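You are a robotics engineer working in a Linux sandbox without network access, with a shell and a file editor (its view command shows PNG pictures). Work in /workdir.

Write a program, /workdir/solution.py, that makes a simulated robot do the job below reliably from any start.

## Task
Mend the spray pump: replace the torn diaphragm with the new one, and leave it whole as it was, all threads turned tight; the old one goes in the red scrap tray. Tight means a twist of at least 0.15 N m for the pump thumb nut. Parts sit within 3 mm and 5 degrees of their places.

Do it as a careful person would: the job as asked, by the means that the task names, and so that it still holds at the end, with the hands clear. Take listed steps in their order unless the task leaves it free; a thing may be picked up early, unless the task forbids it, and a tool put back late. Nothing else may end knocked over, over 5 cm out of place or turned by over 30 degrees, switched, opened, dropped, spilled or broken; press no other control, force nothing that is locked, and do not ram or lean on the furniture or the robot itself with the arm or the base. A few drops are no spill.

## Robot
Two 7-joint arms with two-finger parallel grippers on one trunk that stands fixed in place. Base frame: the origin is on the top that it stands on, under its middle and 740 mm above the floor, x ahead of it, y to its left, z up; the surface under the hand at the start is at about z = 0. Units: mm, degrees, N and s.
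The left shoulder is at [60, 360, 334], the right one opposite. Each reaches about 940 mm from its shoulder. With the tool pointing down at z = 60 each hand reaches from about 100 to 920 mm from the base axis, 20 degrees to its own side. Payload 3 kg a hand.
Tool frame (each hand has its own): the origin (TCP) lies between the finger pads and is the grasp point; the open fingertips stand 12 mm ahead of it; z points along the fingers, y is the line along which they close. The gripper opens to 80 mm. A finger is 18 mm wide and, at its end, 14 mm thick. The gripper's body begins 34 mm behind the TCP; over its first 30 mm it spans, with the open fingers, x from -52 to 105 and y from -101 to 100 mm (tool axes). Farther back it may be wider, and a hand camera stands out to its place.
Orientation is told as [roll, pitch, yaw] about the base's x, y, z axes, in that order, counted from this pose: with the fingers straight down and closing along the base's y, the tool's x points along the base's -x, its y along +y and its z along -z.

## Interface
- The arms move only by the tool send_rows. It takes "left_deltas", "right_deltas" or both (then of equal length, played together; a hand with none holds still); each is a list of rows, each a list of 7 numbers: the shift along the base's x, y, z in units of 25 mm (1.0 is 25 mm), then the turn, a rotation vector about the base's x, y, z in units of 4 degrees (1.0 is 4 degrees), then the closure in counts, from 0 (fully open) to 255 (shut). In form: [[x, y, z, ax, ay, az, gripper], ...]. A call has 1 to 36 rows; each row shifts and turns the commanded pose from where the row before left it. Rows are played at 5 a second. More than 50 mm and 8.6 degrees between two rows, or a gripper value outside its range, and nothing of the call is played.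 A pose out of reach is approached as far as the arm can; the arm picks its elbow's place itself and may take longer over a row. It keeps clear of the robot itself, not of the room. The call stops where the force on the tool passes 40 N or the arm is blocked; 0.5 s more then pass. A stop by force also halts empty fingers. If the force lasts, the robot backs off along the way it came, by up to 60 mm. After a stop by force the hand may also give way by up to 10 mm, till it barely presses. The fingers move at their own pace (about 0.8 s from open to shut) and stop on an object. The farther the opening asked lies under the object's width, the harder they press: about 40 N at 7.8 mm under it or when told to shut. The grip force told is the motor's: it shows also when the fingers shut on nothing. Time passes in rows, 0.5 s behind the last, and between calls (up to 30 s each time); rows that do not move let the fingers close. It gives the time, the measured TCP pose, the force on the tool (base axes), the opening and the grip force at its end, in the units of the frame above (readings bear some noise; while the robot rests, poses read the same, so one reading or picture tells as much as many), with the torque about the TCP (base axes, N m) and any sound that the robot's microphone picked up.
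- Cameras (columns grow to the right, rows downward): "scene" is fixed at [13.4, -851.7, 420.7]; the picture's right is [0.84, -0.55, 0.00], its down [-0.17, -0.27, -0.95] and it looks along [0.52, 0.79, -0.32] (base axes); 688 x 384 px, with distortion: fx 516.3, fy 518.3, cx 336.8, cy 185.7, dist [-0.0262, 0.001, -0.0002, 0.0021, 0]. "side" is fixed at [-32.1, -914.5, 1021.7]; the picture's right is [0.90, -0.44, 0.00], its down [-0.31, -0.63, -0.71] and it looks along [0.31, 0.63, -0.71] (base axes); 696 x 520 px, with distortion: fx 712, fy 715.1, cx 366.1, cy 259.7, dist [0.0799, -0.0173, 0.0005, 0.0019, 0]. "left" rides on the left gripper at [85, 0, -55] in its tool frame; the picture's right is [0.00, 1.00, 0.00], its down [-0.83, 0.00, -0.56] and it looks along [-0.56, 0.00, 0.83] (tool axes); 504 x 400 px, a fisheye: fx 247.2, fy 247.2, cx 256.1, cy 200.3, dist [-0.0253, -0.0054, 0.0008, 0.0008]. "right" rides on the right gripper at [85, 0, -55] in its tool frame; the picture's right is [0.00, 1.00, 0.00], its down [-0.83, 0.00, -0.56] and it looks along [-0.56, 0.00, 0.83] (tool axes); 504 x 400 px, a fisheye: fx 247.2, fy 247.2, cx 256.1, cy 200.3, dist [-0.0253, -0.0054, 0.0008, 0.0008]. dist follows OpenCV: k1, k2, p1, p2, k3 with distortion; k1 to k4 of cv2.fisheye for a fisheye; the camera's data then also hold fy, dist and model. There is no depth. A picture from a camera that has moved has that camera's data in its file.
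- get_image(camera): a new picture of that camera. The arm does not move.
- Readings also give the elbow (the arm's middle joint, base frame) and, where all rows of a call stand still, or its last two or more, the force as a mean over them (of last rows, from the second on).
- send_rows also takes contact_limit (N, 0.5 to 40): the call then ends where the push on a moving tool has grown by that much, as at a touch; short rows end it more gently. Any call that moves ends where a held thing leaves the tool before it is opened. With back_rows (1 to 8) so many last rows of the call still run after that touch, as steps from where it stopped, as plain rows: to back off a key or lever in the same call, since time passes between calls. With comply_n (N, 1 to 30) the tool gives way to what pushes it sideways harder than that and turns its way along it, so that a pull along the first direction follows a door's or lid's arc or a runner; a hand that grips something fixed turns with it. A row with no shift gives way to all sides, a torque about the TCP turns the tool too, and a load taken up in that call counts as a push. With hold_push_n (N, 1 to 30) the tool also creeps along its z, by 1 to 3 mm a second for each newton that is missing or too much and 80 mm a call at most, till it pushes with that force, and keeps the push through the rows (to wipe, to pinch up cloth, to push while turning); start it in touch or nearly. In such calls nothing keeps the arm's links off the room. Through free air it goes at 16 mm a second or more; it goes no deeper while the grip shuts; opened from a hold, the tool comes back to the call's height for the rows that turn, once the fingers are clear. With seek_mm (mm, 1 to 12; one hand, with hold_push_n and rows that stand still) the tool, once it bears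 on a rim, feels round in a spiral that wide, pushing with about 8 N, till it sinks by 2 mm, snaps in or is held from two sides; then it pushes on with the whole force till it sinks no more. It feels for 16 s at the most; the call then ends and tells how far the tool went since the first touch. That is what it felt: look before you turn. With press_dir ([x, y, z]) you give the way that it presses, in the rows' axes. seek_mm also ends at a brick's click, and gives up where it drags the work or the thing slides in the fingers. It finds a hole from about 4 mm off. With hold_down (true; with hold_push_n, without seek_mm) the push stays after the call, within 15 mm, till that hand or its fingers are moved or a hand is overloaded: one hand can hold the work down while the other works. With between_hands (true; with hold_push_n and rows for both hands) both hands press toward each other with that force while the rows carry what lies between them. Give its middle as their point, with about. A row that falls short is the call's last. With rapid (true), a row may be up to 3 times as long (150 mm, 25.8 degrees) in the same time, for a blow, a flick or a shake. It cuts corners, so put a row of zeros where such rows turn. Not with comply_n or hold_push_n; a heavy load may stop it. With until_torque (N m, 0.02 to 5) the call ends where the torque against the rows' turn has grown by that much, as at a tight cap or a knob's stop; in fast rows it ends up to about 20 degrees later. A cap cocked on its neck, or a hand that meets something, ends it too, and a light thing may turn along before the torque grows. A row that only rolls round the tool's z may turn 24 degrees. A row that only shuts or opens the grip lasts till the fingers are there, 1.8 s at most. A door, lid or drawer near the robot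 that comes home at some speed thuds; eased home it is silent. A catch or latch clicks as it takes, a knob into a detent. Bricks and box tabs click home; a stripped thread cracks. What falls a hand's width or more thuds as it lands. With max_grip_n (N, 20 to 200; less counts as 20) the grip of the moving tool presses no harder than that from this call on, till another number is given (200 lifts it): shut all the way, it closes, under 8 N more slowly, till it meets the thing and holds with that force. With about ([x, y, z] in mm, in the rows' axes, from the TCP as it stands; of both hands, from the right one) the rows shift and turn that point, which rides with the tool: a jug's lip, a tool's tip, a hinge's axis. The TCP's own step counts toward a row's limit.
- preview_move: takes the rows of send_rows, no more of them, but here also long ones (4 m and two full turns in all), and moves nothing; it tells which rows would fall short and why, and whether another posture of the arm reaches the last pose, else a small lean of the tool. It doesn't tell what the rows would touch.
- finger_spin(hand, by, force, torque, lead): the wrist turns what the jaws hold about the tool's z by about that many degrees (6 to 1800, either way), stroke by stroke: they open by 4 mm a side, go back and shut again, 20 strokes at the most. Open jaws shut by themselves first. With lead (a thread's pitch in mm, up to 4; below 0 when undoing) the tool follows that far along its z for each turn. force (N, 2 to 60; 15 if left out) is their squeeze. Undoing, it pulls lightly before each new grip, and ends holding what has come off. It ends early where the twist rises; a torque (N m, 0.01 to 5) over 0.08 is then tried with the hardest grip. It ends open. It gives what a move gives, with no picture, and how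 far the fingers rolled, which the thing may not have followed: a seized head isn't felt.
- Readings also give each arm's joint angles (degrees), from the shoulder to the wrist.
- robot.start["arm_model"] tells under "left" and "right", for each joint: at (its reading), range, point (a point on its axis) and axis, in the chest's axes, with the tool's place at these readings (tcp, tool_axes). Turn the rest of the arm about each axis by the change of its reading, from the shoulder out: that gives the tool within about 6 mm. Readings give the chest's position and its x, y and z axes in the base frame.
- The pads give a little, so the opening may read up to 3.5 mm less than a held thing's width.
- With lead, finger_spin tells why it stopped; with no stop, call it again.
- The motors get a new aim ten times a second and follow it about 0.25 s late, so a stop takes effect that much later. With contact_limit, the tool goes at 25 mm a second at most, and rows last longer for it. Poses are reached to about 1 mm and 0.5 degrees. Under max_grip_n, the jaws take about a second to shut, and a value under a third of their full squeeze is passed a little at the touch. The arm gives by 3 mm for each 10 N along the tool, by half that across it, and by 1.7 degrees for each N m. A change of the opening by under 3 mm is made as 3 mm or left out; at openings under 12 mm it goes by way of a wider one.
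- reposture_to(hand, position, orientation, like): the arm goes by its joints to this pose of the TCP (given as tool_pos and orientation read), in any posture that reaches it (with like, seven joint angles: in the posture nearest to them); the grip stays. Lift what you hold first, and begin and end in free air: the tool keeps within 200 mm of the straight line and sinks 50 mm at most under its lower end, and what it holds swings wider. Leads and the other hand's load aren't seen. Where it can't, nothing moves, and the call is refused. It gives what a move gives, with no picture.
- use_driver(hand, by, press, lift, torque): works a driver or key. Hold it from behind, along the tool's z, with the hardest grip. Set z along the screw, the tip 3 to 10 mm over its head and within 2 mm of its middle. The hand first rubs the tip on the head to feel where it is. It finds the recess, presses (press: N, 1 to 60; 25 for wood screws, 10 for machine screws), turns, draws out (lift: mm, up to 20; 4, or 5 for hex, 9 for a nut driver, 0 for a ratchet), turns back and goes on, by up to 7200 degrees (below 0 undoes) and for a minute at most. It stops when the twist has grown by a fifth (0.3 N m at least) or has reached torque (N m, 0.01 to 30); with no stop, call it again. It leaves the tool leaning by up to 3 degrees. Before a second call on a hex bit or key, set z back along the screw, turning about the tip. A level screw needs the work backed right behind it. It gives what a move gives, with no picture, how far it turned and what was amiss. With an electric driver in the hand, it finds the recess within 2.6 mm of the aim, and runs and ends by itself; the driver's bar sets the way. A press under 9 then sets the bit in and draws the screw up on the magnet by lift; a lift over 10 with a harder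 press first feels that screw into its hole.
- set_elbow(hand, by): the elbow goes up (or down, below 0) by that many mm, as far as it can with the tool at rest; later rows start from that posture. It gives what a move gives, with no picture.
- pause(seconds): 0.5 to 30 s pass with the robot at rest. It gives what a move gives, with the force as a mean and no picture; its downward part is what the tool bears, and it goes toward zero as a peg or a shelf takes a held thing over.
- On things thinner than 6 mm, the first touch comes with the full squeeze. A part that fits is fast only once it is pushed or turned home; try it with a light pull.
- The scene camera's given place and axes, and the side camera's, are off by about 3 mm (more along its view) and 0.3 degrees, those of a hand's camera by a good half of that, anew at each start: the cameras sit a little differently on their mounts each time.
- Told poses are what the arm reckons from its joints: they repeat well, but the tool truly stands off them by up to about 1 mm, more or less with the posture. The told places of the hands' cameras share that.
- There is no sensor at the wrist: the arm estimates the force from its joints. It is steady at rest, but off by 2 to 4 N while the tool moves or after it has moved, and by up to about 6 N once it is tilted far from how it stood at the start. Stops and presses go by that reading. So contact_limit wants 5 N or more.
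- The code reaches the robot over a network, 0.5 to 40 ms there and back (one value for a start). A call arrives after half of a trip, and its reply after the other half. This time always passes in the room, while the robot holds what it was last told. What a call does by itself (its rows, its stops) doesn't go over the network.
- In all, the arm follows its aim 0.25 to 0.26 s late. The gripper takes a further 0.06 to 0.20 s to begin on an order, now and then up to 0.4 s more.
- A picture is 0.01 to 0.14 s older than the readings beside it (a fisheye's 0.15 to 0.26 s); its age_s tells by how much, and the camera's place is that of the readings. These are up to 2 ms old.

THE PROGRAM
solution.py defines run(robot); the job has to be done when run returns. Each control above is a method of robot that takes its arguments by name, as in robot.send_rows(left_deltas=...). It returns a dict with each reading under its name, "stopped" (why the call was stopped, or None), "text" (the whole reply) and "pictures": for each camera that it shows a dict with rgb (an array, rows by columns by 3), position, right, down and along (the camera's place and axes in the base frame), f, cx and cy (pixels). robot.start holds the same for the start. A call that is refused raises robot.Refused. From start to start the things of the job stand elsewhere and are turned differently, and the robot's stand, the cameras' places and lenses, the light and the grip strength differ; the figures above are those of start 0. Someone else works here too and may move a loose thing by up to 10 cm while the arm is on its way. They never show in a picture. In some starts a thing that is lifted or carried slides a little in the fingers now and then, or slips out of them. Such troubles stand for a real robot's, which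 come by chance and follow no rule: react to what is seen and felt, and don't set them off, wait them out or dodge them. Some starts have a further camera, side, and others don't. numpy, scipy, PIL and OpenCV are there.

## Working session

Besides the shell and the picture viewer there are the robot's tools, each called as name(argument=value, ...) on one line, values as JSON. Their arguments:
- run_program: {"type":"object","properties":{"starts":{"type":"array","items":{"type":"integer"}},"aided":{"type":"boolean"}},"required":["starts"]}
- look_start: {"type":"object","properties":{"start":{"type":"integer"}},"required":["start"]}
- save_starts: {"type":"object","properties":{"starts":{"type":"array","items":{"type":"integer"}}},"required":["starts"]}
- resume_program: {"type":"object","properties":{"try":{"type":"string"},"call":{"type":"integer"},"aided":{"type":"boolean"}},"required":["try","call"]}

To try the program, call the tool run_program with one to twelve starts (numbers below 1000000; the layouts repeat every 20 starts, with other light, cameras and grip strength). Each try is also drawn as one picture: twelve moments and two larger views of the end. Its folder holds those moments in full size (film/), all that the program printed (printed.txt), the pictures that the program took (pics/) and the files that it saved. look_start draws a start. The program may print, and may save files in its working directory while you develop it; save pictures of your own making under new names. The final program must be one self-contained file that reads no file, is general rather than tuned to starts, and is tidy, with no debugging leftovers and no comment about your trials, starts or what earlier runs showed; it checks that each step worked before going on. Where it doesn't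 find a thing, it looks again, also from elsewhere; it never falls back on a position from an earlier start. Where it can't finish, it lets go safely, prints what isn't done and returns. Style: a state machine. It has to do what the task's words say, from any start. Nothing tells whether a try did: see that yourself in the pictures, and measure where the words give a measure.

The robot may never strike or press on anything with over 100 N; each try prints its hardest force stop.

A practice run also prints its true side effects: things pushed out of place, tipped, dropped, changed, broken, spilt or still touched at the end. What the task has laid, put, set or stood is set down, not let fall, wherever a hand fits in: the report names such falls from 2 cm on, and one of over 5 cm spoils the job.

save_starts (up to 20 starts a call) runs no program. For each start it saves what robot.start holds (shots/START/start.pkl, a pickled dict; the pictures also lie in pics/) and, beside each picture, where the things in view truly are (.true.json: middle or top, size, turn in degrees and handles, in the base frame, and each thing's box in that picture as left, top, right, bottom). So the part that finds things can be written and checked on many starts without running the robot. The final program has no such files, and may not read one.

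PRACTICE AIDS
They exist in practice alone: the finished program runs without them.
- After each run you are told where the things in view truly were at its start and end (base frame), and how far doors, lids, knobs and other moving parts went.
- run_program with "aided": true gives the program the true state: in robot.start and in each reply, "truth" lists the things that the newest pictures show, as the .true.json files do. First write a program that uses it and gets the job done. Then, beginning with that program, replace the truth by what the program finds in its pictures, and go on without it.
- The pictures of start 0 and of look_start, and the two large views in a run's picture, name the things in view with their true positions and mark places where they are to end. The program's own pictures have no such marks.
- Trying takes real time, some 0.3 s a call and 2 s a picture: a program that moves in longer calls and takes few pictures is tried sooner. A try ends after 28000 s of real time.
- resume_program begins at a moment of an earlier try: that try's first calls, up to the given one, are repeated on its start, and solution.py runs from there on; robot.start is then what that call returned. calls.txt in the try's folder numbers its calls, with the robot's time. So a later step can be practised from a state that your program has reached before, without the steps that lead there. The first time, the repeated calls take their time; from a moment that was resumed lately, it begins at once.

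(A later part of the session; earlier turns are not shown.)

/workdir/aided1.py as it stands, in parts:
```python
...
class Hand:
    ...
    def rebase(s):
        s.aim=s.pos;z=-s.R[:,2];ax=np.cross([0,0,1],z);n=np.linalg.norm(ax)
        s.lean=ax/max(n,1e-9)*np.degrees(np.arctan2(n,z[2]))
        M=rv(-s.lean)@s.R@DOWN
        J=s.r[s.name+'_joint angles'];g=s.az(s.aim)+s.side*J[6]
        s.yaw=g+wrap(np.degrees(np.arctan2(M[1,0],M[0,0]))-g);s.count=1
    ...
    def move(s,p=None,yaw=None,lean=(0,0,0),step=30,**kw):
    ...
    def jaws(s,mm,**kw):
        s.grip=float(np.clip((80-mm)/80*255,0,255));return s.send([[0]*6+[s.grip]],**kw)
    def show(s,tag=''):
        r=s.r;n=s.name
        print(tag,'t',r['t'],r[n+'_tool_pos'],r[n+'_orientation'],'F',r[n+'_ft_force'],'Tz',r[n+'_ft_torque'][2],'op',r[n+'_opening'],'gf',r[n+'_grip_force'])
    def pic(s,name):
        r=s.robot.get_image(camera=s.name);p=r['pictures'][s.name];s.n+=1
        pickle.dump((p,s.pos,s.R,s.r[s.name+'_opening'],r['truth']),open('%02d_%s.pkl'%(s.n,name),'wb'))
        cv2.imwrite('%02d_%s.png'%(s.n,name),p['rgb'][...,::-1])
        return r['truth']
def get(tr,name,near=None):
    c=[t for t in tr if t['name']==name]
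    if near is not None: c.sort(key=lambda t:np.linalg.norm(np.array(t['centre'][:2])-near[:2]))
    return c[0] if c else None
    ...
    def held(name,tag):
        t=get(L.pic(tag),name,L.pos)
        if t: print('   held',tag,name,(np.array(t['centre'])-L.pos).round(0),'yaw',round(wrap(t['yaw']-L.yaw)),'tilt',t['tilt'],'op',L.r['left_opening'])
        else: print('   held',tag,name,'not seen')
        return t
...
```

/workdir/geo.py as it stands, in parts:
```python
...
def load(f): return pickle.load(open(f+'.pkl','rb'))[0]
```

```bash
cd /workdir && ls && cat aided1.py && cat geo.py mont.py crop.py
```

```text
aided1.py
crop.py
geo.py
lib.py
mont.py
pics
runs
shots
solution.py
start0
t0.py
t1.py
t2.py
v
import numpy as np, cv2, pickle
from scipy.spatial.transform import Rotation as Rot
DOWN=np.diag([-1.,1.,-1.])
def rz(a): return Rot.from_euler('z',a,degrees=True).as_matrix()
def rv(v): return Rot.from_rotvec(v,degrees=True).as_matrix()
def wrap(a,half=180.): return (a+half)%(2*half)-half
class Hand:
    def __init__(s,robot,name):
        s.robot=robot;s.name=name;s.side=1 if name=='left' else -1;s.shoulder=np.array([60.,360.*s.side,334.]);s.grip=0.;s.n=0
        s.r=robot.start;s.rebase()
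    @property
    def pos(s): return np.array(s.r[s.name+'_tool_pos'],float)
    @property
    def R(s): return Rot.from_euler('xyz',s.r[s.name+'_orientation'],degrees=True).as_matrix()@DOWN
    def az(s,p): return np.degrees(np.arctan2(p[1]-s.shoulder[1],p[0]-s.shoulder[0]))
    def rebase(s):
        s.aim=s.pos;z=-s.R[:,2];ax=np.cross([0,0,1],z);n=np.linalg.norm(ax)
        s.lean=ax/max(n,1e-9)*np.degrees(np.arctan2(n,z[2]))
        M=rv(-s.lean)@s.R@DOWN
        J=s.r[s.name+'_joint angles'];g=s.az(s.aim)+s.side*J[6]
        s.yaw=g+wrap(np.degrees(np.arctan2(M[1,0],M[0,0]))-g);s.count=1
    def send(s,rows,**kw):
        s.r=s.robot.send_rows(**{s.name+'_deltas':[[float(v) for v in x] for x in rows]},**kw)
        extra=[l for l in s.r['text'].split('\n') if not l.startswith(('t:','left_','right_','chest','left joints','right joints','stops so')) and 'changed by as much' not in l]
        if extra: print('   !!',s.r['t'],s.pos,extra)
        return s.r['stopped'] or ('out of reach' if 'out of reach' in s.r['text'] else None)
    def move(s,p=None,yaw=None,lean=(0,0,0),step=30,**kw):
        p=s.aim if p is None else np.array(p,float);yaw=s.yaw if yaw is None else yaw;lean=np.array(lean,float)
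        d=p-s.aim;pure=np.linalg.norm(d)<1.0 and np.linalg.norm(lean-s.lean)<0.01
        n=int(max(1,np.ceil(np.linalg.norm(d)/step),np.ceil((abs(yaw-s.yaw)+np.linalg.norm(lean-s.lean))/(23.5 if pure else 8))))
        rows=[];q0=np.zeros(3);Ra=rv(s.lean)@rz(s.yaw)
        for i in range(1,n+1):
            t=i/n;q=np.round(d*t,1);Rb=rv(s.lean+(lean-s.lean)*t)@rz(s.yaw+(yaw-s.yaw)*t)
            rows.append([*((q-q0)/25),*(Rot.from_matrix(Rb@Ra.T).as_rotvec(degrees=True)/4),s.grip]);q0=q;Ra=Rb
        for i in range(0,n,36):
            st=s.send(rows[i:i+36],**kw)
            if st:
                if 'as much as was asked' in st and abs(yaw-s.yaw)<0.01:
                    u=d/np.linalg.norm(d);s.aim=s.aim+u*(u@(s.pos-s.aim))
                else: s.rebase()
                return st
        s.aim=s.aim+q0;s.yaw=yaw;s.lean=lean
        if 'contact_limit' not in kw and np.linalg.norm(d)>5:
            s.count=min(s.count+1,10);s.aim+=(s.pos-s.aim)/s.count
    def jaws(s,mm,**kw):
        s.grip=float(np.clip((80-mm)/80*255,0,255));return s.send([[0]*6+[s.grip]],**kw)
    def show(s,tag=''):
        r=s.r;n=s.name
        print(tag,'t',r['t'],r[n+'_tool_pos'],r[n+'_orientation'],'F',r[n+'_ft_force'],'Tz',r[n+'_ft_torque'][2],'op',r[n+'_opening'],'gf',r[n+'_grip_force'])
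    def pic(s,name):
        r=s.robot.get_image(camera=s.name);p=r['pictures'][s.name];s.n+=1
        pickle.dump((p,s.pos,s.R,s.r[s.name+'_opening'],r['truth']),open('%02d_%s.pkl'%(s.n,name),'wb'))
        cv2.imwrite('%02d_%s.png'%(s.n,name),p['rgb'][...,::-1])
        return r['truth']
def get(tr,name,near=None):
    c=[t for t in tr if t['name']==name]
    if near is not None: c.sort(key=lambda t:np.linalg.norm(np.array(t['centre'][:2])-near[:2]))
    return c[0] if c else None
def run(robot):
    A=Hand(robot,'right');L=Hand(robot,'left')
    A.move([*A.aim[:2],420]);A.move([380,-680,420],-45)
    L.r=A.r
    L.move([*L.aim[:2],max(380,L.aim[2])]);L.move([330,-50,380],0);L.move([330,-50,300],0)
    tr=L.pic('over')
    P=np.array(get(robot.start['truth'],'valve plate')['centre'][:2])
    tray=np.array(get(robot.start['truth'],'red scrap tray')['top'][:2])
    for yaw in (0,-90,-180):
        c=P-(rz(yaw)@[-25,0,0])[:2]
        L.move([*c,150],yaw);L.pic('cal%d'%-yaw)
    def held(name,tag):
        t=get(L.pic(tag),name,L.pos)
        if t: print('   held',tag,name,(np.array(t['centre'])-L.pos).round(0),'yaw',round(wrap(t['yaw']-L.yaw)),'tilt',t['tilt'],'op',L.r['left_opening'])
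        else: print('   held',tag,name,'not seen')
        return t
    def need(name,tag):
        t=held(name,tag)
        if L.r['left_opening']<5 or t is None or np.linalg.norm(np.array(t['centre'])-L.pos)>45: 
            L.move([*L.aim[:2],200]);L.pic('lost');robot.get_image(camera='scene');raise SystemExit('lost')
        return t
    spots=[P+[-35,125],P+[20,125]]
    try:
        for k,sg in enumerate((1,-1)):
            S=P+[0,38*sg];az=L.az(S)
            L.grip=(80-34)/80*255
            L.move([*S,135],az-165);L.move([*S,91.5],step=8,contact_limit=8)
            for i in range(16):
                L.jaws(0,max_grip_n=40);L.move([*S,92.0],az+75)
                if i>=8:
                    st=L.move([*S,102],step=2,contact_limit=7);L.show('pull %d'%i)
                    if not st: break
                    L.move([*S,92])
                L.jaws(31);L.move([*S,91.5],az-165)
            L.move([*S,115],step=8);L.move(None,-90);need('pump thumb nut','nutup%d'%k)
            L.move([*spots[k],115],step=20);L.move([*spots[k],36],step=20);need('pump thumb nut','nutdn%d'%k)
            L.move([*spots[k],15],step=2,contact_limit=6);L.show('set');L.jaws(40);L.move([*spots[k],135]);L.pic('nutparked%d'%k)
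        parks={'pump head':P+[45,220],'valve plate':P+[-40,220]}
        if P[0]<300: parks={'pump head':P+[95,200],'valve plate':P+[10,200]}
        off={'pump head':np.array([0,-25.]),'valve plate':np.zeros(2),'torn diaphragm':np.zeros(2),'new diaphragm':np.zeros(2)}
        foot={'pump head':57,'valve plate':45,'torn diaphragm':42,'new diaphragm':42}
        up={'pump head':13.5,'valve plate':14,'torn diaphragm':16.5,'new diaphragm':16.5}
        wide={'pump head':66,'valve plate':66,'torn diaphragm':34,'new diaphragm':34}
        d=tray-L.shoulder[:2];parks['torn diaphragm']=tray+[20,-20]
        for name in ('pump head','valve plate','torn diaphragm'):
            g=P+off[name];tag=name[:4]
            L.grip=(80-wide[name])/80*255
            L.move([*L.aim[:2],135]);L.move([*(P+[0,-25]),135],-90);L.pic(tag+'_on')
            L.move([*g,110]);st=L.move([*g,foot[name]+up[name]],step=6,contact_limit=8)
            L.jaws(0,max_grip_n=40);L.show('grip '+name);held(name,tag+'_grip')
            L.move([*g,82+up[name]],step=5);need(name,tag+'_up')
            q=parks[name]+off[name]
            L.move([*(P+[0,170]),L.aim[2]],step=20);L.move([*q,60],step=20);L.move([*q,up[name]+15],step=20);need(name,tag+'_dn')
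            L.move([*q,up[name]-3],step=2,contact_limit=6);L.show('set');L.jaws(wide[name]);L.move([*q,70]);L.move([*(q+[15,-35]),110]);L.pic(tag+'_parked')
        L.move([*(P+[0,100]),135]);L.move([*(P+[0,-25]),135],-90);L.pic('bare')
        for name in ('new diaphragm','valve plate','pump head'):
            tag=name[:4]
            L.grip=(80-wide[name])/80*255
            L.move([*L.aim[:2],135])
            L.move([330,-100,250],-45);t=get(L.pic(tag+'_far'),name)
            for it in range(3):
                yaw=t['yaw'] if name!='new diaphragm' else -100+wrap(t['yaw']+100,90)
                c=np.array(t['centre'][:2])-(rz(yaw)@[0,6.5 if name=='pump head' else 0,0])[:2]
                g=c+(rz(yaw+90)@[*off[name],0])[:2]
                L.move([*g,135],yaw);L.move([*g,80],yaw);t2=get(L.pic(tag+'_hover'),name)
                if t2 and np.linalg.norm(np.array(t2['centre'])-t['centre'])<1.5: break
                print('   MOVED',name,t,t2);t=t2 or t
            L.move([*g,up[name]],step=6,contact_limit=8);L.jaws(0,max_grip_n=40);L.show('grip '+name);need(name,tag+'_grip')
            L.move([*g,82+up[name]],step=15);need(name,tag+'_up')
            g=P+off[name]
            L.move([*g,80+up[name]],-90,step=20);need(name,tag+'_above')
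            L.move([*g,foot[name]+up[name]-3],step=2,contact_limit=6);L.show('on, gap %.1f'%(L.pos[2]-foot[name]-up[name]));held(name,tag+'_in')
            L.jaws(wide[name]);L.move([*g,135]);L.move([*(P+[0,-25]),135]);L.pic(tag+'_done')
        for k,sg in enumerate((1,-1)):
            S=P+[0,38*sg];az=L.az(S)
            L.grip=(80-40)/80*255
            L.move([*spots[k],135],-90);L.move([*spots[k],85],-90);t=get(L.pic('nuthover'),'pump thumb nut',spots[k]);print('  nut',t['centre'],t['tilt'])
            g=t['centre'][:2];L.move([*g,60]);L.move([*g,24],step=6,contact_limit=8);L.jaws(0,max_grip_n=30);L.show('grip nut')
            L.move([*g,112],step=15);need('pump thumb nut','nutup');L.move([*S,112],step=20);L.move(None,az+75);L.move([*S,104]);need('pump thumb nut','nutabove')
            L.move([*S,88],step=1.5,contact_limit=6);L.show('nut on');z=max(L.aim[2],92)
            for i in range(14):
                L.jaws(0,max_grip_n=30)
                if i==0: L.move([*S,z-0.9],az-165)
                else: 
                    st=L.move([*S,z-0.5],az-165,until_torque=0.25)
                L.show('stroke %d'%i)
                L.jaws(31)
                if i and st: break
                L.move([*S,z],az+75)
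            L.move([*S,z],az+60);held('pump thumb nut','nutsnug')
            for tq in (0.3,0.3):
                L.r=robot.finger_spin(hand='left',by=360,force=30,torque=tq);L.rebase();L.grip=(80-33)/80*255
                print('   spin',[l for l in L.r['text'].split('\n') if l.startswith(('fingers','stopped:'))],get(L.pic('spun'),'pump thumb nut',S)['yaw'])
                L.move(None,az+60,L.lean);L.move([*S,z])
            L.move([*S,135]);L.move(None,-90)
        L.move([*(P+[0,-25]),150]);L.pic('final');L.move([*P,250])
    except SystemExit as e: print('ENDED',e)
import numpy as np,cv2,pickle
def proj(p,X):
    X=np.asarray(X,float)-p['position']
    x=X@p['right'];y=X@p['down'];z=X@p['along']
    r=np.hypot(x,y)+1e-9;t=np.arctan2(r,z);k=p['dist'];t2=t*t
    td=t*(1+t2*(k[0]+t2*(k[1]+t2*(k[2]+t2*k[3]))))
    return np.stack([p['cx']+p['f']*td*x/r,p['cy']+p['fy']*td*y/r],-1)
def ortho(p,c,z,half=(60,60),s=6,gamma=0.6,grid=True):
    a=(np.arange(2*half[0]*s)+.5)/s-half[0];b=(np.arange(2*half[1]*s)+.5)/s-half[1]
    A,B=np.meshgrid(a,b)
    X=np.stack([c[0]-B,c[1]-A,np.full_like(A,z)],-1)
    uv=proj(p,X).astype(np.float32)
    im=cv2.remap(np.ascontiguousarray(p['rgb'][...,::-1]),uv[...,0],uv[...,1],cv2.INTER_CUBIC)
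    im=(255*(im/255.)**gamma).astype(np.uint8)
    if grid:
        for i in range(-half[0]//10*10,half[0],10):
            for j in range(-half[1]//10*10,half[1],10):
                cv2.circle(im,(int((i+half[0])*s),int((j+half[1])*s)),2 if i==0 or j==0 else 1,(0,255,255),-1)
    return im
def load(f): return pickle.load(open(f+'.pkl','rb'))[0]
import sys,cv2,numpy as np
out=sys.argv[1];sc=float(sys.argv[2]);nc=int(sys.argv[3]);fs=sys.argv[4:]
ims=[]
for f in fs:
    rot=f.endswith('@')
    im=cv2.imread(f.rstrip('@'))
    if rot: im=im[::-1,::-1].copy()
    im=cv2.resize(im,None,fx=sc,fy=sc,interpolation=cv2.INTER_CUBIC if sc>1 else cv2.INTER_AREA)
    cv2.putText(im,f.split('/')[-1],(5,18),0,0.55,(0,255,255),1)
    ims.append(im)
h=max(i.shape[0] for i in ims);w=max(i.shape[1] for i in ims)
ims=[cv2.copyMakeBorder(i,0,h-i.shape[0],0,w-i.shape[1],0) for i in ims]
while len(ims)%nc: ims.append(np.zeros_like(ims[0]))
cv2.imwrite(out,np.vstack([np.hstack(ims[i:i+nc]) for i in range(0,len(ims),nc)]))
import sys,cv2,numpy as np
out=sys.argv[1];sc=float(sys.argv[2]);nc=int(sys.argv[3]);ims=[]
for a in sys.argv[4:]:
    f,x0,y0,x1,y1=a.split(':');x0,y0,x1,y1=map(int,(x0,y0,x1,y1))
    im=cv2.imread(f)[y0:y1,x0:x1]
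    im=(255*(im/255.)**0.6).astype(np.uint8)
    im=cv2.resize(im,None,fx=sc,fy=sc,interpolation=cv2.INTER_CUBIC)
    for x in range((x0+9)//10*10,x1,10):
        X=int((x-x0+.5)*sc);cv2.line(im,(X,0),(X,6),(0,255,255))
        if x%20==0: cv2.putText(im,str(x),(X-12,18),0,0.35,(0,255,255))
    for y in range((y0+9)//10*10,y1,10):
        Y=int((y-y0+.5)*sc);cv2.line(im,(0,Y),(6,Y),(0,255,255))
        if y%20==0: cv2.putText(im,str(y),(8,Y+4),0,0.35,(0,255,255))
    ims.append(im)
h=max(i.shape[0] for i in ims);w=max(i.shape[1] for i in ims)
ims=[cv2.copyMakeBorder(i,0,h-i.shape[0],0,w-i.shape[1],0) for i in ims]
while len(ims)%nc: ims.append(np.zeros_like(ims[0]))
cv2.imwrite(out,np.vstack([np.hstack(ims[i:i+nc]) for i in range(0,len(ims),nc)]))
```

```bash
cd /workdir && ls runs runs/012_start1 | head -150; ls shots/0 shots/0/pics
```

```text
runs:
002_start0
003_start0
004_start0
005_start0
006_start0
007_start0
008_start0
009_start0
009_start5
010_start0
012_start1

runs/012_start1:
01_over.pkl
01_over.png
02_cal0.pkl
02_cal0.png
03_cal90.pkl
03_cal90.png
04_cal180.pkl
04_cal180.png
05_nutup0.pkl
05_nutup0.png
06_nutdn0.pkl
06_nutdn0.png
07_nutparked0.pkl
07_nutparked0.png
08_nutup1.pkl
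08_nutup1.png
09_nutdn1.pkl
09_nutdn1.png
10_nutparked1.pkl
10_nutparked1.png
11_pump_on.pkl
11_pump_on.png
12_pump_grip.pkl
12_pump_grip.png
13_pump_up.pkl
13_pump_up.png
14_pump_dn.pkl
14_pump_dn.png
15_pump_parked.pkl
15_pump_parked.png
16_valv_on.pkl
16_valv_on.png
17_valv_grip.pkl
17_valv_grip.png
18_valv_up.pkl
18_valv_up.png
19_valv_dn.pkl
19_valv_dn.png
20_valv_parked.pkl
20_valv_parked.png
21_torn_on.pkl
21_torn_on.png
22_torn_grip.pkl
22_torn_grip.png
23_torn_up.pkl
23_torn_up.png
24_torn_dn.pkl
24_torn_dn.png
25_torn_parked.pkl
25_torn_parked.png
26_bare.pkl
26_bare.png
27_new _far.pkl
27_new _far.png
28_new _hover.pkl
28_new _hover.png
29_new _grip.pkl
29_new _grip.png
30_new _up.pkl
30_new _up.png
31_new _above.pkl
31_new _above.png
32_new _in.pkl
32_new _in.png
33_new _done.pkl
33_new _done.png
34_valv_far.pkl
34_valv_far.png
35_valv_hover.pkl
35_valv_hover.png
36_valv_grip.pkl
36_valv_grip.png
37_valv_up.pkl
37_valv_up.png
38_valv_above.pkl
38_valv_above.png
39_valv_in.pkl
39_valv_in.png
40_valv_done.pkl
40_valv_done.png
41_pump_far.pkl
41_pump_far.png
42_pump_hover.pkl
42_pump_hover.png
43_pump_grip.pkl
43_pump_grip.png
44_pump_up.pkl
44_pump_up.png
45_pump_above.pkl
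45_pump_above.png
46_pump_in.pkl
46_pump_in.png
47_pump_done.pkl
47_pump_done.png
48_nuthover.pkl
48_nuthover.png
49_nutup.pkl
49_nutup.png
50_nutabove.pkl
50_nutabove.png
51_nutsnug.pkl
51_nutsnug.png
52_spun.pkl
52_spun.png
53_spun.pkl
53_spun.png
54_nuthover.pkl
54_nuthover.png
55_nutup.pkl
55_nutup.png
56_nutabove.pkl
56_nutabove.png
57_nutsnug.pkl
57_nutsnug.png
58_spun.pkl
58_spun.png
59_spun.pkl
59_spun.png
60_final.pkl
60_final.png
calls.txt
film
film.png
pics
printed.txt
solution.py
shots/0:
pics
start.pkl

shots/0/pics:
000_left.json
000_left.png
000_left.true.json
000_right.json
000_right.png
000_right.true.json
000_scene.json
000_scene.png
000_scene.true.json
000_side.json
000_side.png
000_side.true.json
```

```bash
cd /workdir/runs/012_start1 && python3 ../../mont.py ../../v/m.png 0.8 4 01_over.png 02_cal0.png 03_cal90.png 04_cal180.png 05_nutup0.png 07_nutparked0.png 11_pump_on.png 13_pump_up.png 15_pump_parked.png 16_valv_on.png 18_valv_up.png 21_torn_on.png 25_torn_parked.png 26_bare.png "28_new _hover.png" "31_new _above.png"
```

```text
(no output)
```

View /workdir/v/m.png

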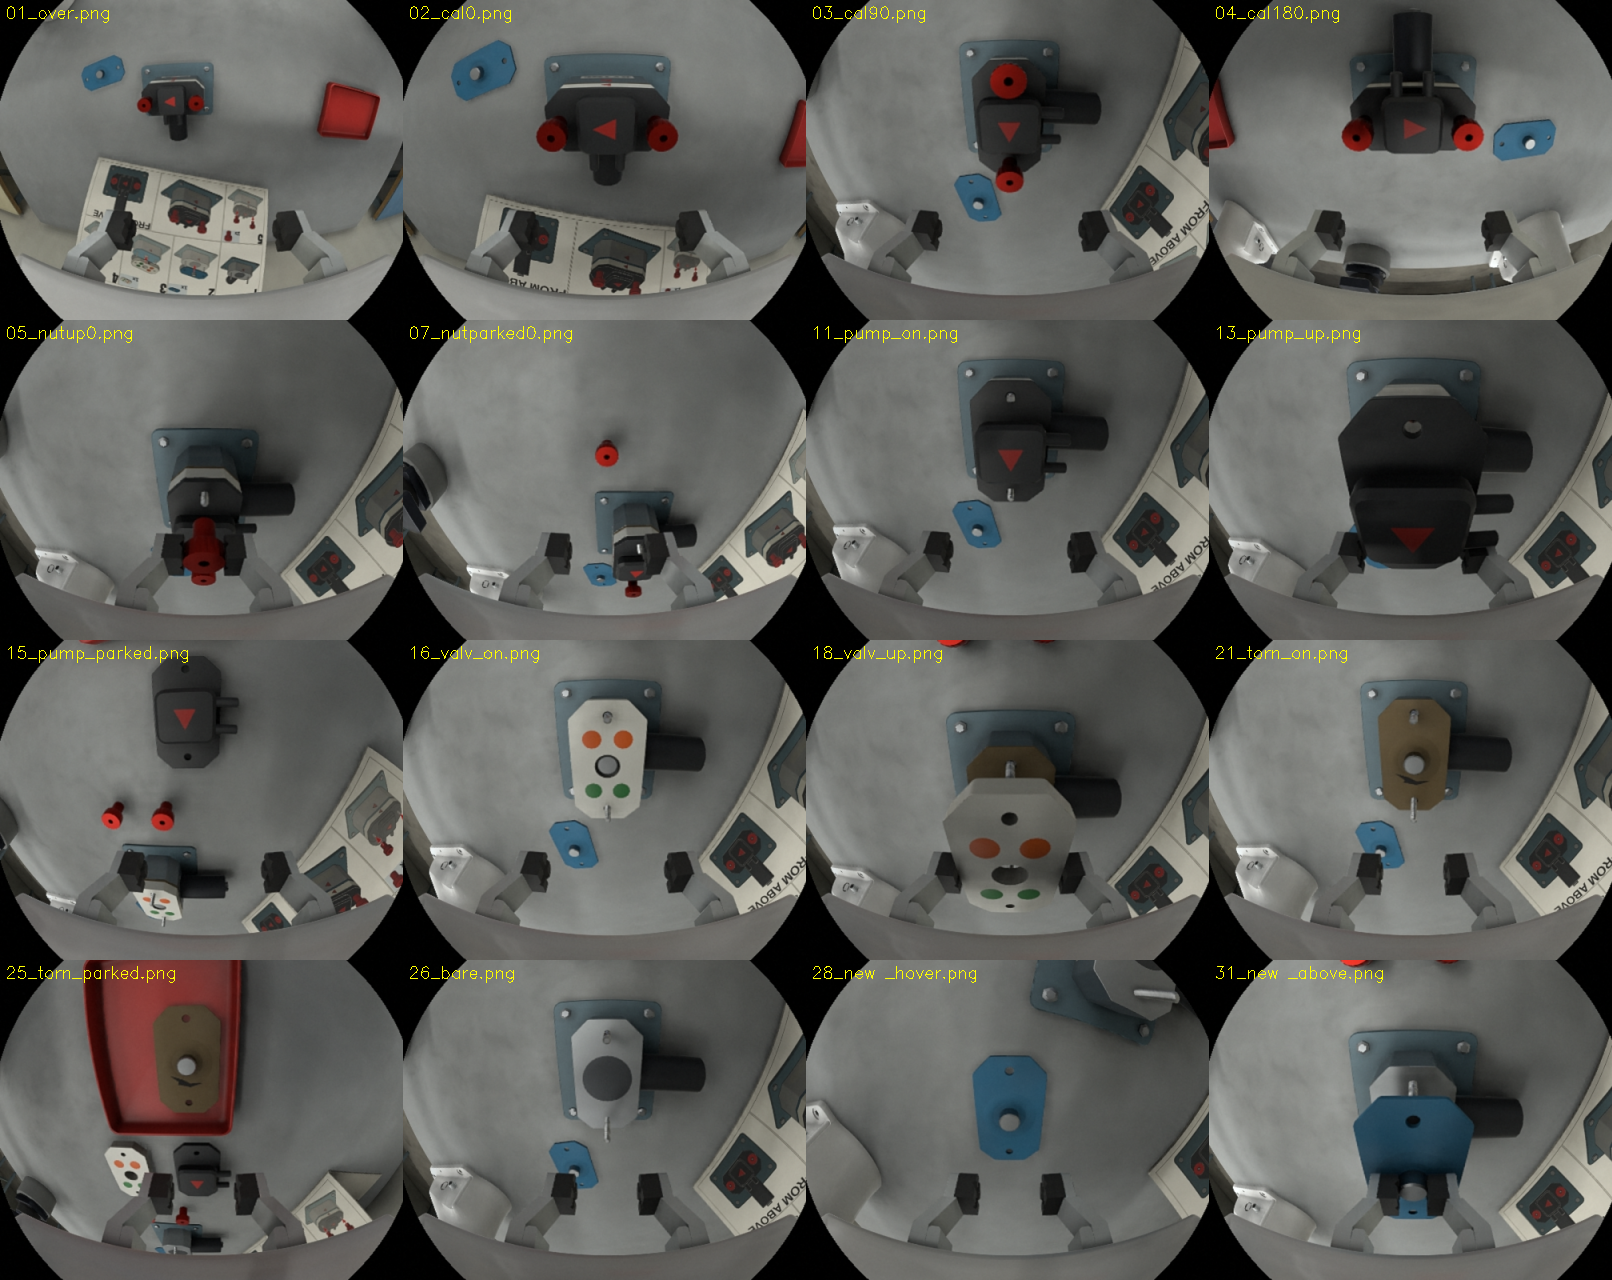

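```bash
cd /workdir && grep -E "held|MOVED|!!|spin|gap" runs/012_start1/printed.txt | cut -c1-220 | head -70; python3 -c "
import pickle
d=pickle.load(open('runs/012_start1/13_pump_up.pkl','rb'))
for t in d[4]: print(t)
print({k:(v if k!='rgb' else v.shape) for k,v in d[0].items()})"
```

```text
   held nutup0 pump thumb nut [  0.  -0. -11.] yaw 127 tilt 0 op 20.9
   held nutdn0 pump thumb nut [ -0.  -0. -10.] yaw 127 tilt 0 op 20.9
   held nutup1 pump thumb nut [ -0.  -0. -10.] yaw 142 tilt 0 op 21.0
   held nutdn1 pump thumb nut [  0.   0. -10.] yaw 142 tilt 0 op 21.0
   held pump_grip pump head [ 6. 25. -4.] yaw 0 tilt 0 op 52.9
   held pump_up pump head [ 7. 25. -4.] yaw 0 tilt 0 op 52.9
   held pump_dn pump head [ 7. 25. -3.] yaw 0 tilt 0 op 52.9
   held valv_grip valve plate [ 0. -0. -8.] yaw 0 tilt 0 op 53.1
   held valv_up valve plate [ 0. -0. -8.] yaw 0 tilt 0 op 53.1
   held valv_dn valve plate [ 0.  0. -8.] yaw 0 tilt 0 op 53.1
   held torn_grip torn diaphragm [ -0.   0. -10.] yaw 0 tilt 0 op 14.7
   held torn_up torn diaphragm [  0.   0. -11.] yaw 0 tilt 0 op 14.7
   held torn_dn torn diaphragm [ -0.  -0. -10.] yaw 0 tilt 0 op 14.7
   held new _grip new diaphragm [ 0.  0. -9.] yaw 0 tilt 0 op 14.7
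   held new _up new diaphragm [ 0. -0. -9.] yaw 0 tilt 0 op 14.7
   held new _above new diaphragm [ 0.  0. -9.] yaw 0 tilt 0 op 14.7
on, gap 0.0 t 282.3 [330.7, -100.0, 58.5] [0.2, 0.0, -89.7] F [-0.6, -1.2, 3.7] Tz 0.0 op 14.7 gf 38.8
   held new _in new diaphragm [  0.   0. -10.] yaw 0 tilt 0 op 14.7
   held valv_grip valve plate [ 0. -0. -8.] yaw 0 tilt 0 op 53.1
   held valv_up valve plate [-0. -0. -8.] yaw 0 tilt 0 op 53.1
   held valv_above valve plate [ 0.  0. -7.] yaw 0 tilt 0 op 53.1
on, gap -0.5 t 305.7 [330.6, -100.3, 58.5] [0.0, 0.0, -90.0] F [-1.4, -1.0, 3.0] Tz 0.06 op 53.1 gf 39.0
   held valv_in valve plate [ 0.  0. -8.] yaw 0 tilt 0 op 53.1
   held pump_grip pump head [ 6. 25. -3.] yaw 0 tilt 0 op 52.9
   held pump_up pump head [ 6. 25. -3.] yaw 0 tilt 0 op 52.9
   held pump_above pump head [ 7. 25. -3.] yaw 0 tilt 0 op 52.9
on, gap 0.0 t 327.6 [330.2, -125.5, 70.5] [0.0, 0.0, -90.0] F [0.3, 1.1, 2.1] Tz 0.06 op 52.9 gf 39.0
   held pump_in pump head [ 7. 26. -4.] yaw 0 tilt 0 op 52.9
   held nutup pump thumb nut [  1.  -0. -10.] yaw 127 tilt 0 op 21.0
   held nutabove pump thumb nut [ -0.  -0. -10.] yaw 126 tilt 1 op 21.0
   !! 380.9 [330.1 -62.   91.6] ['stopped in row 3 (left hand): the torque grew by the amount asked; the commanded pose is now the measured one']
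   held nutsnug pump thumb nut [  0.   0. -13.] yaw -150 tilt 0 op 31.0
   spin ['fingers rolled: 360.0'] -155.0
   spin ['fingers rolled: 360.0'] -155.0
   held nutup pump thumb nut [ -0.   1. -10.] yaw 142 tilt 0 op 21.2
   held nutabove pump thumb nut [-8. -2. -8.] yaw 149 tilt 50 op 20.1
   held nutsnug pump thumb nut [ -1.  76. -15.] yaw -166 tilt 0 op 31.0
   spin ['fingers rolled: 0.0', 'stopped: the jaws are shut, and hold nothing'] -168.0
   spin ['fingers rolled: 0.0', 'stopped: the jaws are shut, and hold nothing'] -168.0
{'name': 'new diaphragm', 'centre': [283.0, -249.0, 7.0], 'size': [98.0, 54.0, 13.0], 'yaw': -80.0, 'tilt': 0, 'foot_top_z': [0.0, 13.0]}
{'name': 'valve plate', 'centre': [330.0, -100.0, 51.0], 'size': [98.0, 54.0, 12.0], 'yaw': -90.0, 'tilt': 0, 'foot_top_z': [45.0, 57.0]}
{'name': 'pump head', 'centre': [337.0, -100.0, 92.0], 'size': [98.0, 67.0, 20.0], 'yaw': -90.0, 'tilt': 0, 'foot_top_z': [82.0, 102.0]}
{'name': 'pump thumb nut', 'centre': [295.0, 25.0, 14.0], 'size': [22.0, 22.0, 27.0], 'yaw': 37.0, 'tilt': 0, 'foot_top_z': [0.0, 27.0]}
{'name': 'pump thumb nut', 'centre': [350.0, 25.0, 14.0], 'size': [22.0, 22.0, 27.0], 'yaw': 52.0, 'tilt': 0, 'foot_top_z': [0.0, 27.0]}
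{'name': 'torn diaphragm', 'centre': [330.0, -100.0, 49.0], 'size': [98.0, 54.0, 13.0], 'yaw': -90.0, 'tilt': 0, 'foot_top_z': [42.0, 55.0]}
{'name': 'red scrap tray', 'top': [350.0, 280.0, 4.0], 'size': [160.0, 110.0], 'yaw': -90.0}
{'name': 'pump leaflet', 'centre': [615.0, -119.0, 133.0], 'size': [420.0, 193.0, 265.0], 'yaw': -103.0, 'tilt': 0, 'foot_top_z': [0.0, 265.0]}
{'name': 'scrap tray', 'centre': [350.0, 280.0, 11.0], 'size': [170.0, 120.0, 22.0], 'yaw': -90.0, 'tilt': 0, 'foot_top_z': [0.0, 22.0]}
{'position': array([328.4, -40.5, 150.1]), 'right': array([ 1.    , -0.0018,  0.001 ]), 'down': array([-0.0021, -0.8294,  0.5588]), 'along': array([-2.000e-04, -5.588e-01, -8.294e-01]), 'f': 247.2, 'cx': 256.1, 'cy': 200.3, 'fy': 247.2, 'dist': array([-0.0253, -0.0054,  0.0008,  0.0008]), 'model': 'fisheye', 'age_s': 0.184, 'rgb': (400, 504, 3)}
```

```bash
cd /workdir && python3 -c "
import json,glob,pickle
for s in range(20):
    T={}
    for f in glob.glob('shots/%d/pics/*.true.json'%s):
        d=json.load(open(f))
        d=d if isinstance(d,list) else d.get('things',d)
        for t in d: T.setdefault(t['name'],t)
    g=lambda n:(T[n].get('centre',T[n].get('top'))[:2],T[n]['yaw']) if n in T else None
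    st=pickle.load(open('shots/%d/start.pkl'%s,'rb'))
    print(s,'pump',g('valve plate'),'new',g('new diaphragm'),'tray',g('red scrap tray'),'leaf',g('pump leaflet'),list(st['pictures']),[round(v) for v in st['left_tool_pos']],[round(v) for v in st['right_tool_pos']])
"
python3 - <<'E'
s=open('/workdir/aided1.py').read()
s=s.replace("L.jaws(0,max_grip_n=30);L.show('grip nut')","L.jaws(0,max_grip_n=40);L.show('grip nut')")
a=s.index("            for i in range(14):\n                L.jaws(0,max_grip_n=30)");b=s.index("            L.move([*S,135]);L.move(None,-90)\n        L.move([*(P+[0,-25]),150])")
s=s[:a]+"""            for i in range(8):
                L.jaws(0,max_grip_n=40)
                L.move([*S,z-0.5],az-165)
                L.show('stroke %d'%i)
                L.jaws(31)
                L.move([*S,z],az+75)
            L.move([*S,z],az+60);held('pump thumb nut','nutsnug')
            for tq in (0.3,0.3,0.3):
                L.r=robot.finger_spin(hand='left',by=900,force=30,torque=tq);L.rebase();L.grip=(80-33)/80*255
                print('   spin',L.r['t'],[l for l in L.r['text'].split('\\n') if l.startswith(('fingers','stopped:'))],get(L.pic('spun'),'pump thumb nut',S)['yaw'])
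                L.move(None,az+60,L.lean);L.move([*S,z])
"""+s[b:]
s=s.replace("if t: print('   held',tag,name,(np.array(t['centre'])-L.pos).round(0),","if t: print('   held',tag,name,L.r['t'],(np.array(t['centre'])-L.pos).round(0),")
s=s.replace("        print(tag,'t',r['t']","        print(file=LOG,flush=True,*(tag,'t',r['t']").replace("'gf',r[n+'_grip_force'])\n","'gf',r[n+'_grip_force']))\n")
s=s.replace("print('   held'","log('   held'").replace("print('   spin'","log('   spin'").replace("print('  nut'","log('  nut'").replace("print('   !!'","log('   !!'")
s=s.replace("DOWN=np.diag","LOG=open('log.txt','w')\ndef log(*a): print(*a,file=LOG,flush=True)\nDOWN=np.diag",1)
open('/workdir/aided2.py','w').write(s)
open('/workdir/solution.py','w').write(s)
E
python3 -c "import ast;ast.parse(open('/workdir/solution.py').read())"
```

```text
0 pump ([330.0, -100.0], -90.0) new ([237.0, -223.0], -100.0) tray ([350.0, 280.0], -90.0) leaf ([670.0, -202.0], -87.0) ['scene', 'right', 'left', 'side'] [624, 111, 323] [601, -359, 310]
1 pump ([330.0, -100.0], -90.0) new ([283.0, -249.0], -80.0) tray ([350.0, 280.0], -90.0) leaf ([615.0, -119.0], -103.0) ['scene', 'right', 'left', 'side'] [554, 79, 327] [584, -345, 288]
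2 pump ([330.0, 0.0], -90.0) new ([213.0, -217.0], 85.0) tray ([350.0, 380.0], -90.0) leaf ([697.0, 55.0], -86.0) ['scene', 'right', 'left', 'side'] [537, 287, 362] [536, -238, 321]
3 pump ([230.0, -150.0], -90.0) new ([250.0, -388.0], 64.0) tray ([250.0, 230.0], -90.0) leaf ([477.0, -38.0], -95.0) ['scene', 'right', 'left', 'side'] [591, -110, 266] [412, -511, 340]
4 pump ([280.0, -150.0], -90.0) new ([317.0, -338.0], 128.0) tray ([300.0, 230.0], -90.0) leaf ([535.0, -223.0], -88.0) ['scene', 'right', 'left', 'side'] [590, 40, 333] [458, -456, 347]
5 pump ([330.0, -100.0], -90.0) new ([264.0, -322.0], -71.0) tray ([350.0, 280.0], -90.0) leaf ([609.0, -45.0], -92.0) ['scene', 'right', 'left', 'side'] [654, 155, 360] [448, -356, 357]
6 pump ([330.0, -100.0], -90.0) new ([282.0, -297.0], 52.0) tray ([350.0, 280.0], -90.0) leaf ([569.0, -177.0], -100.0) ['scene', 'right', 'left', 'side'] [553, 86, 331] [540, -362, 289]
7 pump ([230.0, -100.0], -90.0) new ([295.0, -321.0], 141.0) tray ([250.0, 280.0], -90.0) leaf ([543.0, 3.0], -92.0) ['scene', 'right', 'left', 'side'] [576, 47, 310] [431, -375, 352]
8 pump ([330.0, -200.0], -90.0) new ([246.0, -440.0], -169.0) tray ([350.0, 180.0], -90.0) leaf ([545.0, -218.0], -98.0) ['scene', 'right', 'left', 'side'] [555, -71, 269] [435, -468, 269]
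9 pump ([230.0, -100.0], -90.0) new ([253.0, -253.0], 64.0) tray ([250.0, 280.0], -90.0) leaf ([559.0, 17.0], -88.0) ['scene', 'right', 'left', 'side'] [484, 29, 374] [474, -450, 336]
10 pump ([330.0, -100.0], -90.0) new ([261.0, -253.0], 69.0) tray ([350.0, 280.0], -90.0) leaf ([646.0, -200.0], -97.0) ['scene', 'right', 'left', 'side'] [552, 94, 288] [518, -345, 365]
11 pump ([230.0, -150.0], -90.0) new ([314.0, -284.0], 157.0) tray ([250.0, 230.0], -90.0) leaf ([572.0, -144.0], -91.0) ['scene', 'right', 'left', 'side'] [558, -48, 335] [454, -496, 320]
12 pump ([230.0, -100.0], -90.0) new ([205.0, -279.0], -120.0) tray ([250.0, 280.0], -90.0) leaf ([550.0, -34.0], -99.0) ['scene', 'right', 'left', 'side'] [641, 8, 328] [531, -414, 313]
13 pump ([280.0, -150.0], -90.0) new ([165.0, -236.0], -114.0) tray ([300.0, 230.0], -90.0) leaf ([579.0, -274.0], -71.0) ['scene', 'right', 'left', 'side'] [557, 50, 327] [390, -356, 318]
14 pump ([230.0, -100.0], -90.0) new ([273.0, -246.0], -92.0) tray ([250.0, 280.0], -90.0) leaf ([481.0, 0.0], -101.0) ['scene', 'right', 'left', 'side'] [678, 156, 340] [565, -375, 364]
15 pump ([230.0, -100.0], -90.0) new ([346.0, -269.0], -128.0) tray ([250.0, 280.0], -90.0) leaf ([539.0, -100.0], -82.0) ['scene', 'right', 'left', 'side'] [592, 135, 338] [523, -344, 291]
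16 pump ([280.0, -150.0], -90.0) new ([402.0, -250.0], -148.0) tray ([300.0, 230.0], -90.0) leaf ([588.0, -193.0], -92.0) ['scene', 'right', 'left', 'side'] [591, 7, 289] [552, -422, 328]
17 pump ([330.0, -200.0], -90.0) new ([287.0, -358.0], 44.0) tray ([350.0, 180.0], -90.0) leaf ([639.0, -113.0], -90.0) ['scene', 'right', 'left', 'side'] [562, -16, 327] [436, -510, 370]
18 pump ([230.0, -100.0], -90.0) new ([294.0, -244.0], -70.0) tray ([250.0, 280.0], -90.0) leaf ([560.0, -155.0], -75.0) ['scene', 'right', 'left', 'side'] [639, 119, 268] [493, -342, 362]
19 pump ([280.0, -50.0], -90.0) new ([430.0, -296.0], -152.0) tray ([300.0, 330.0], -90.0) leaf ([656.0, -10.0], -91.0) ['scene', 'right', 'left', 'side'] [513, 217, 344] [500, -229, 276]
```

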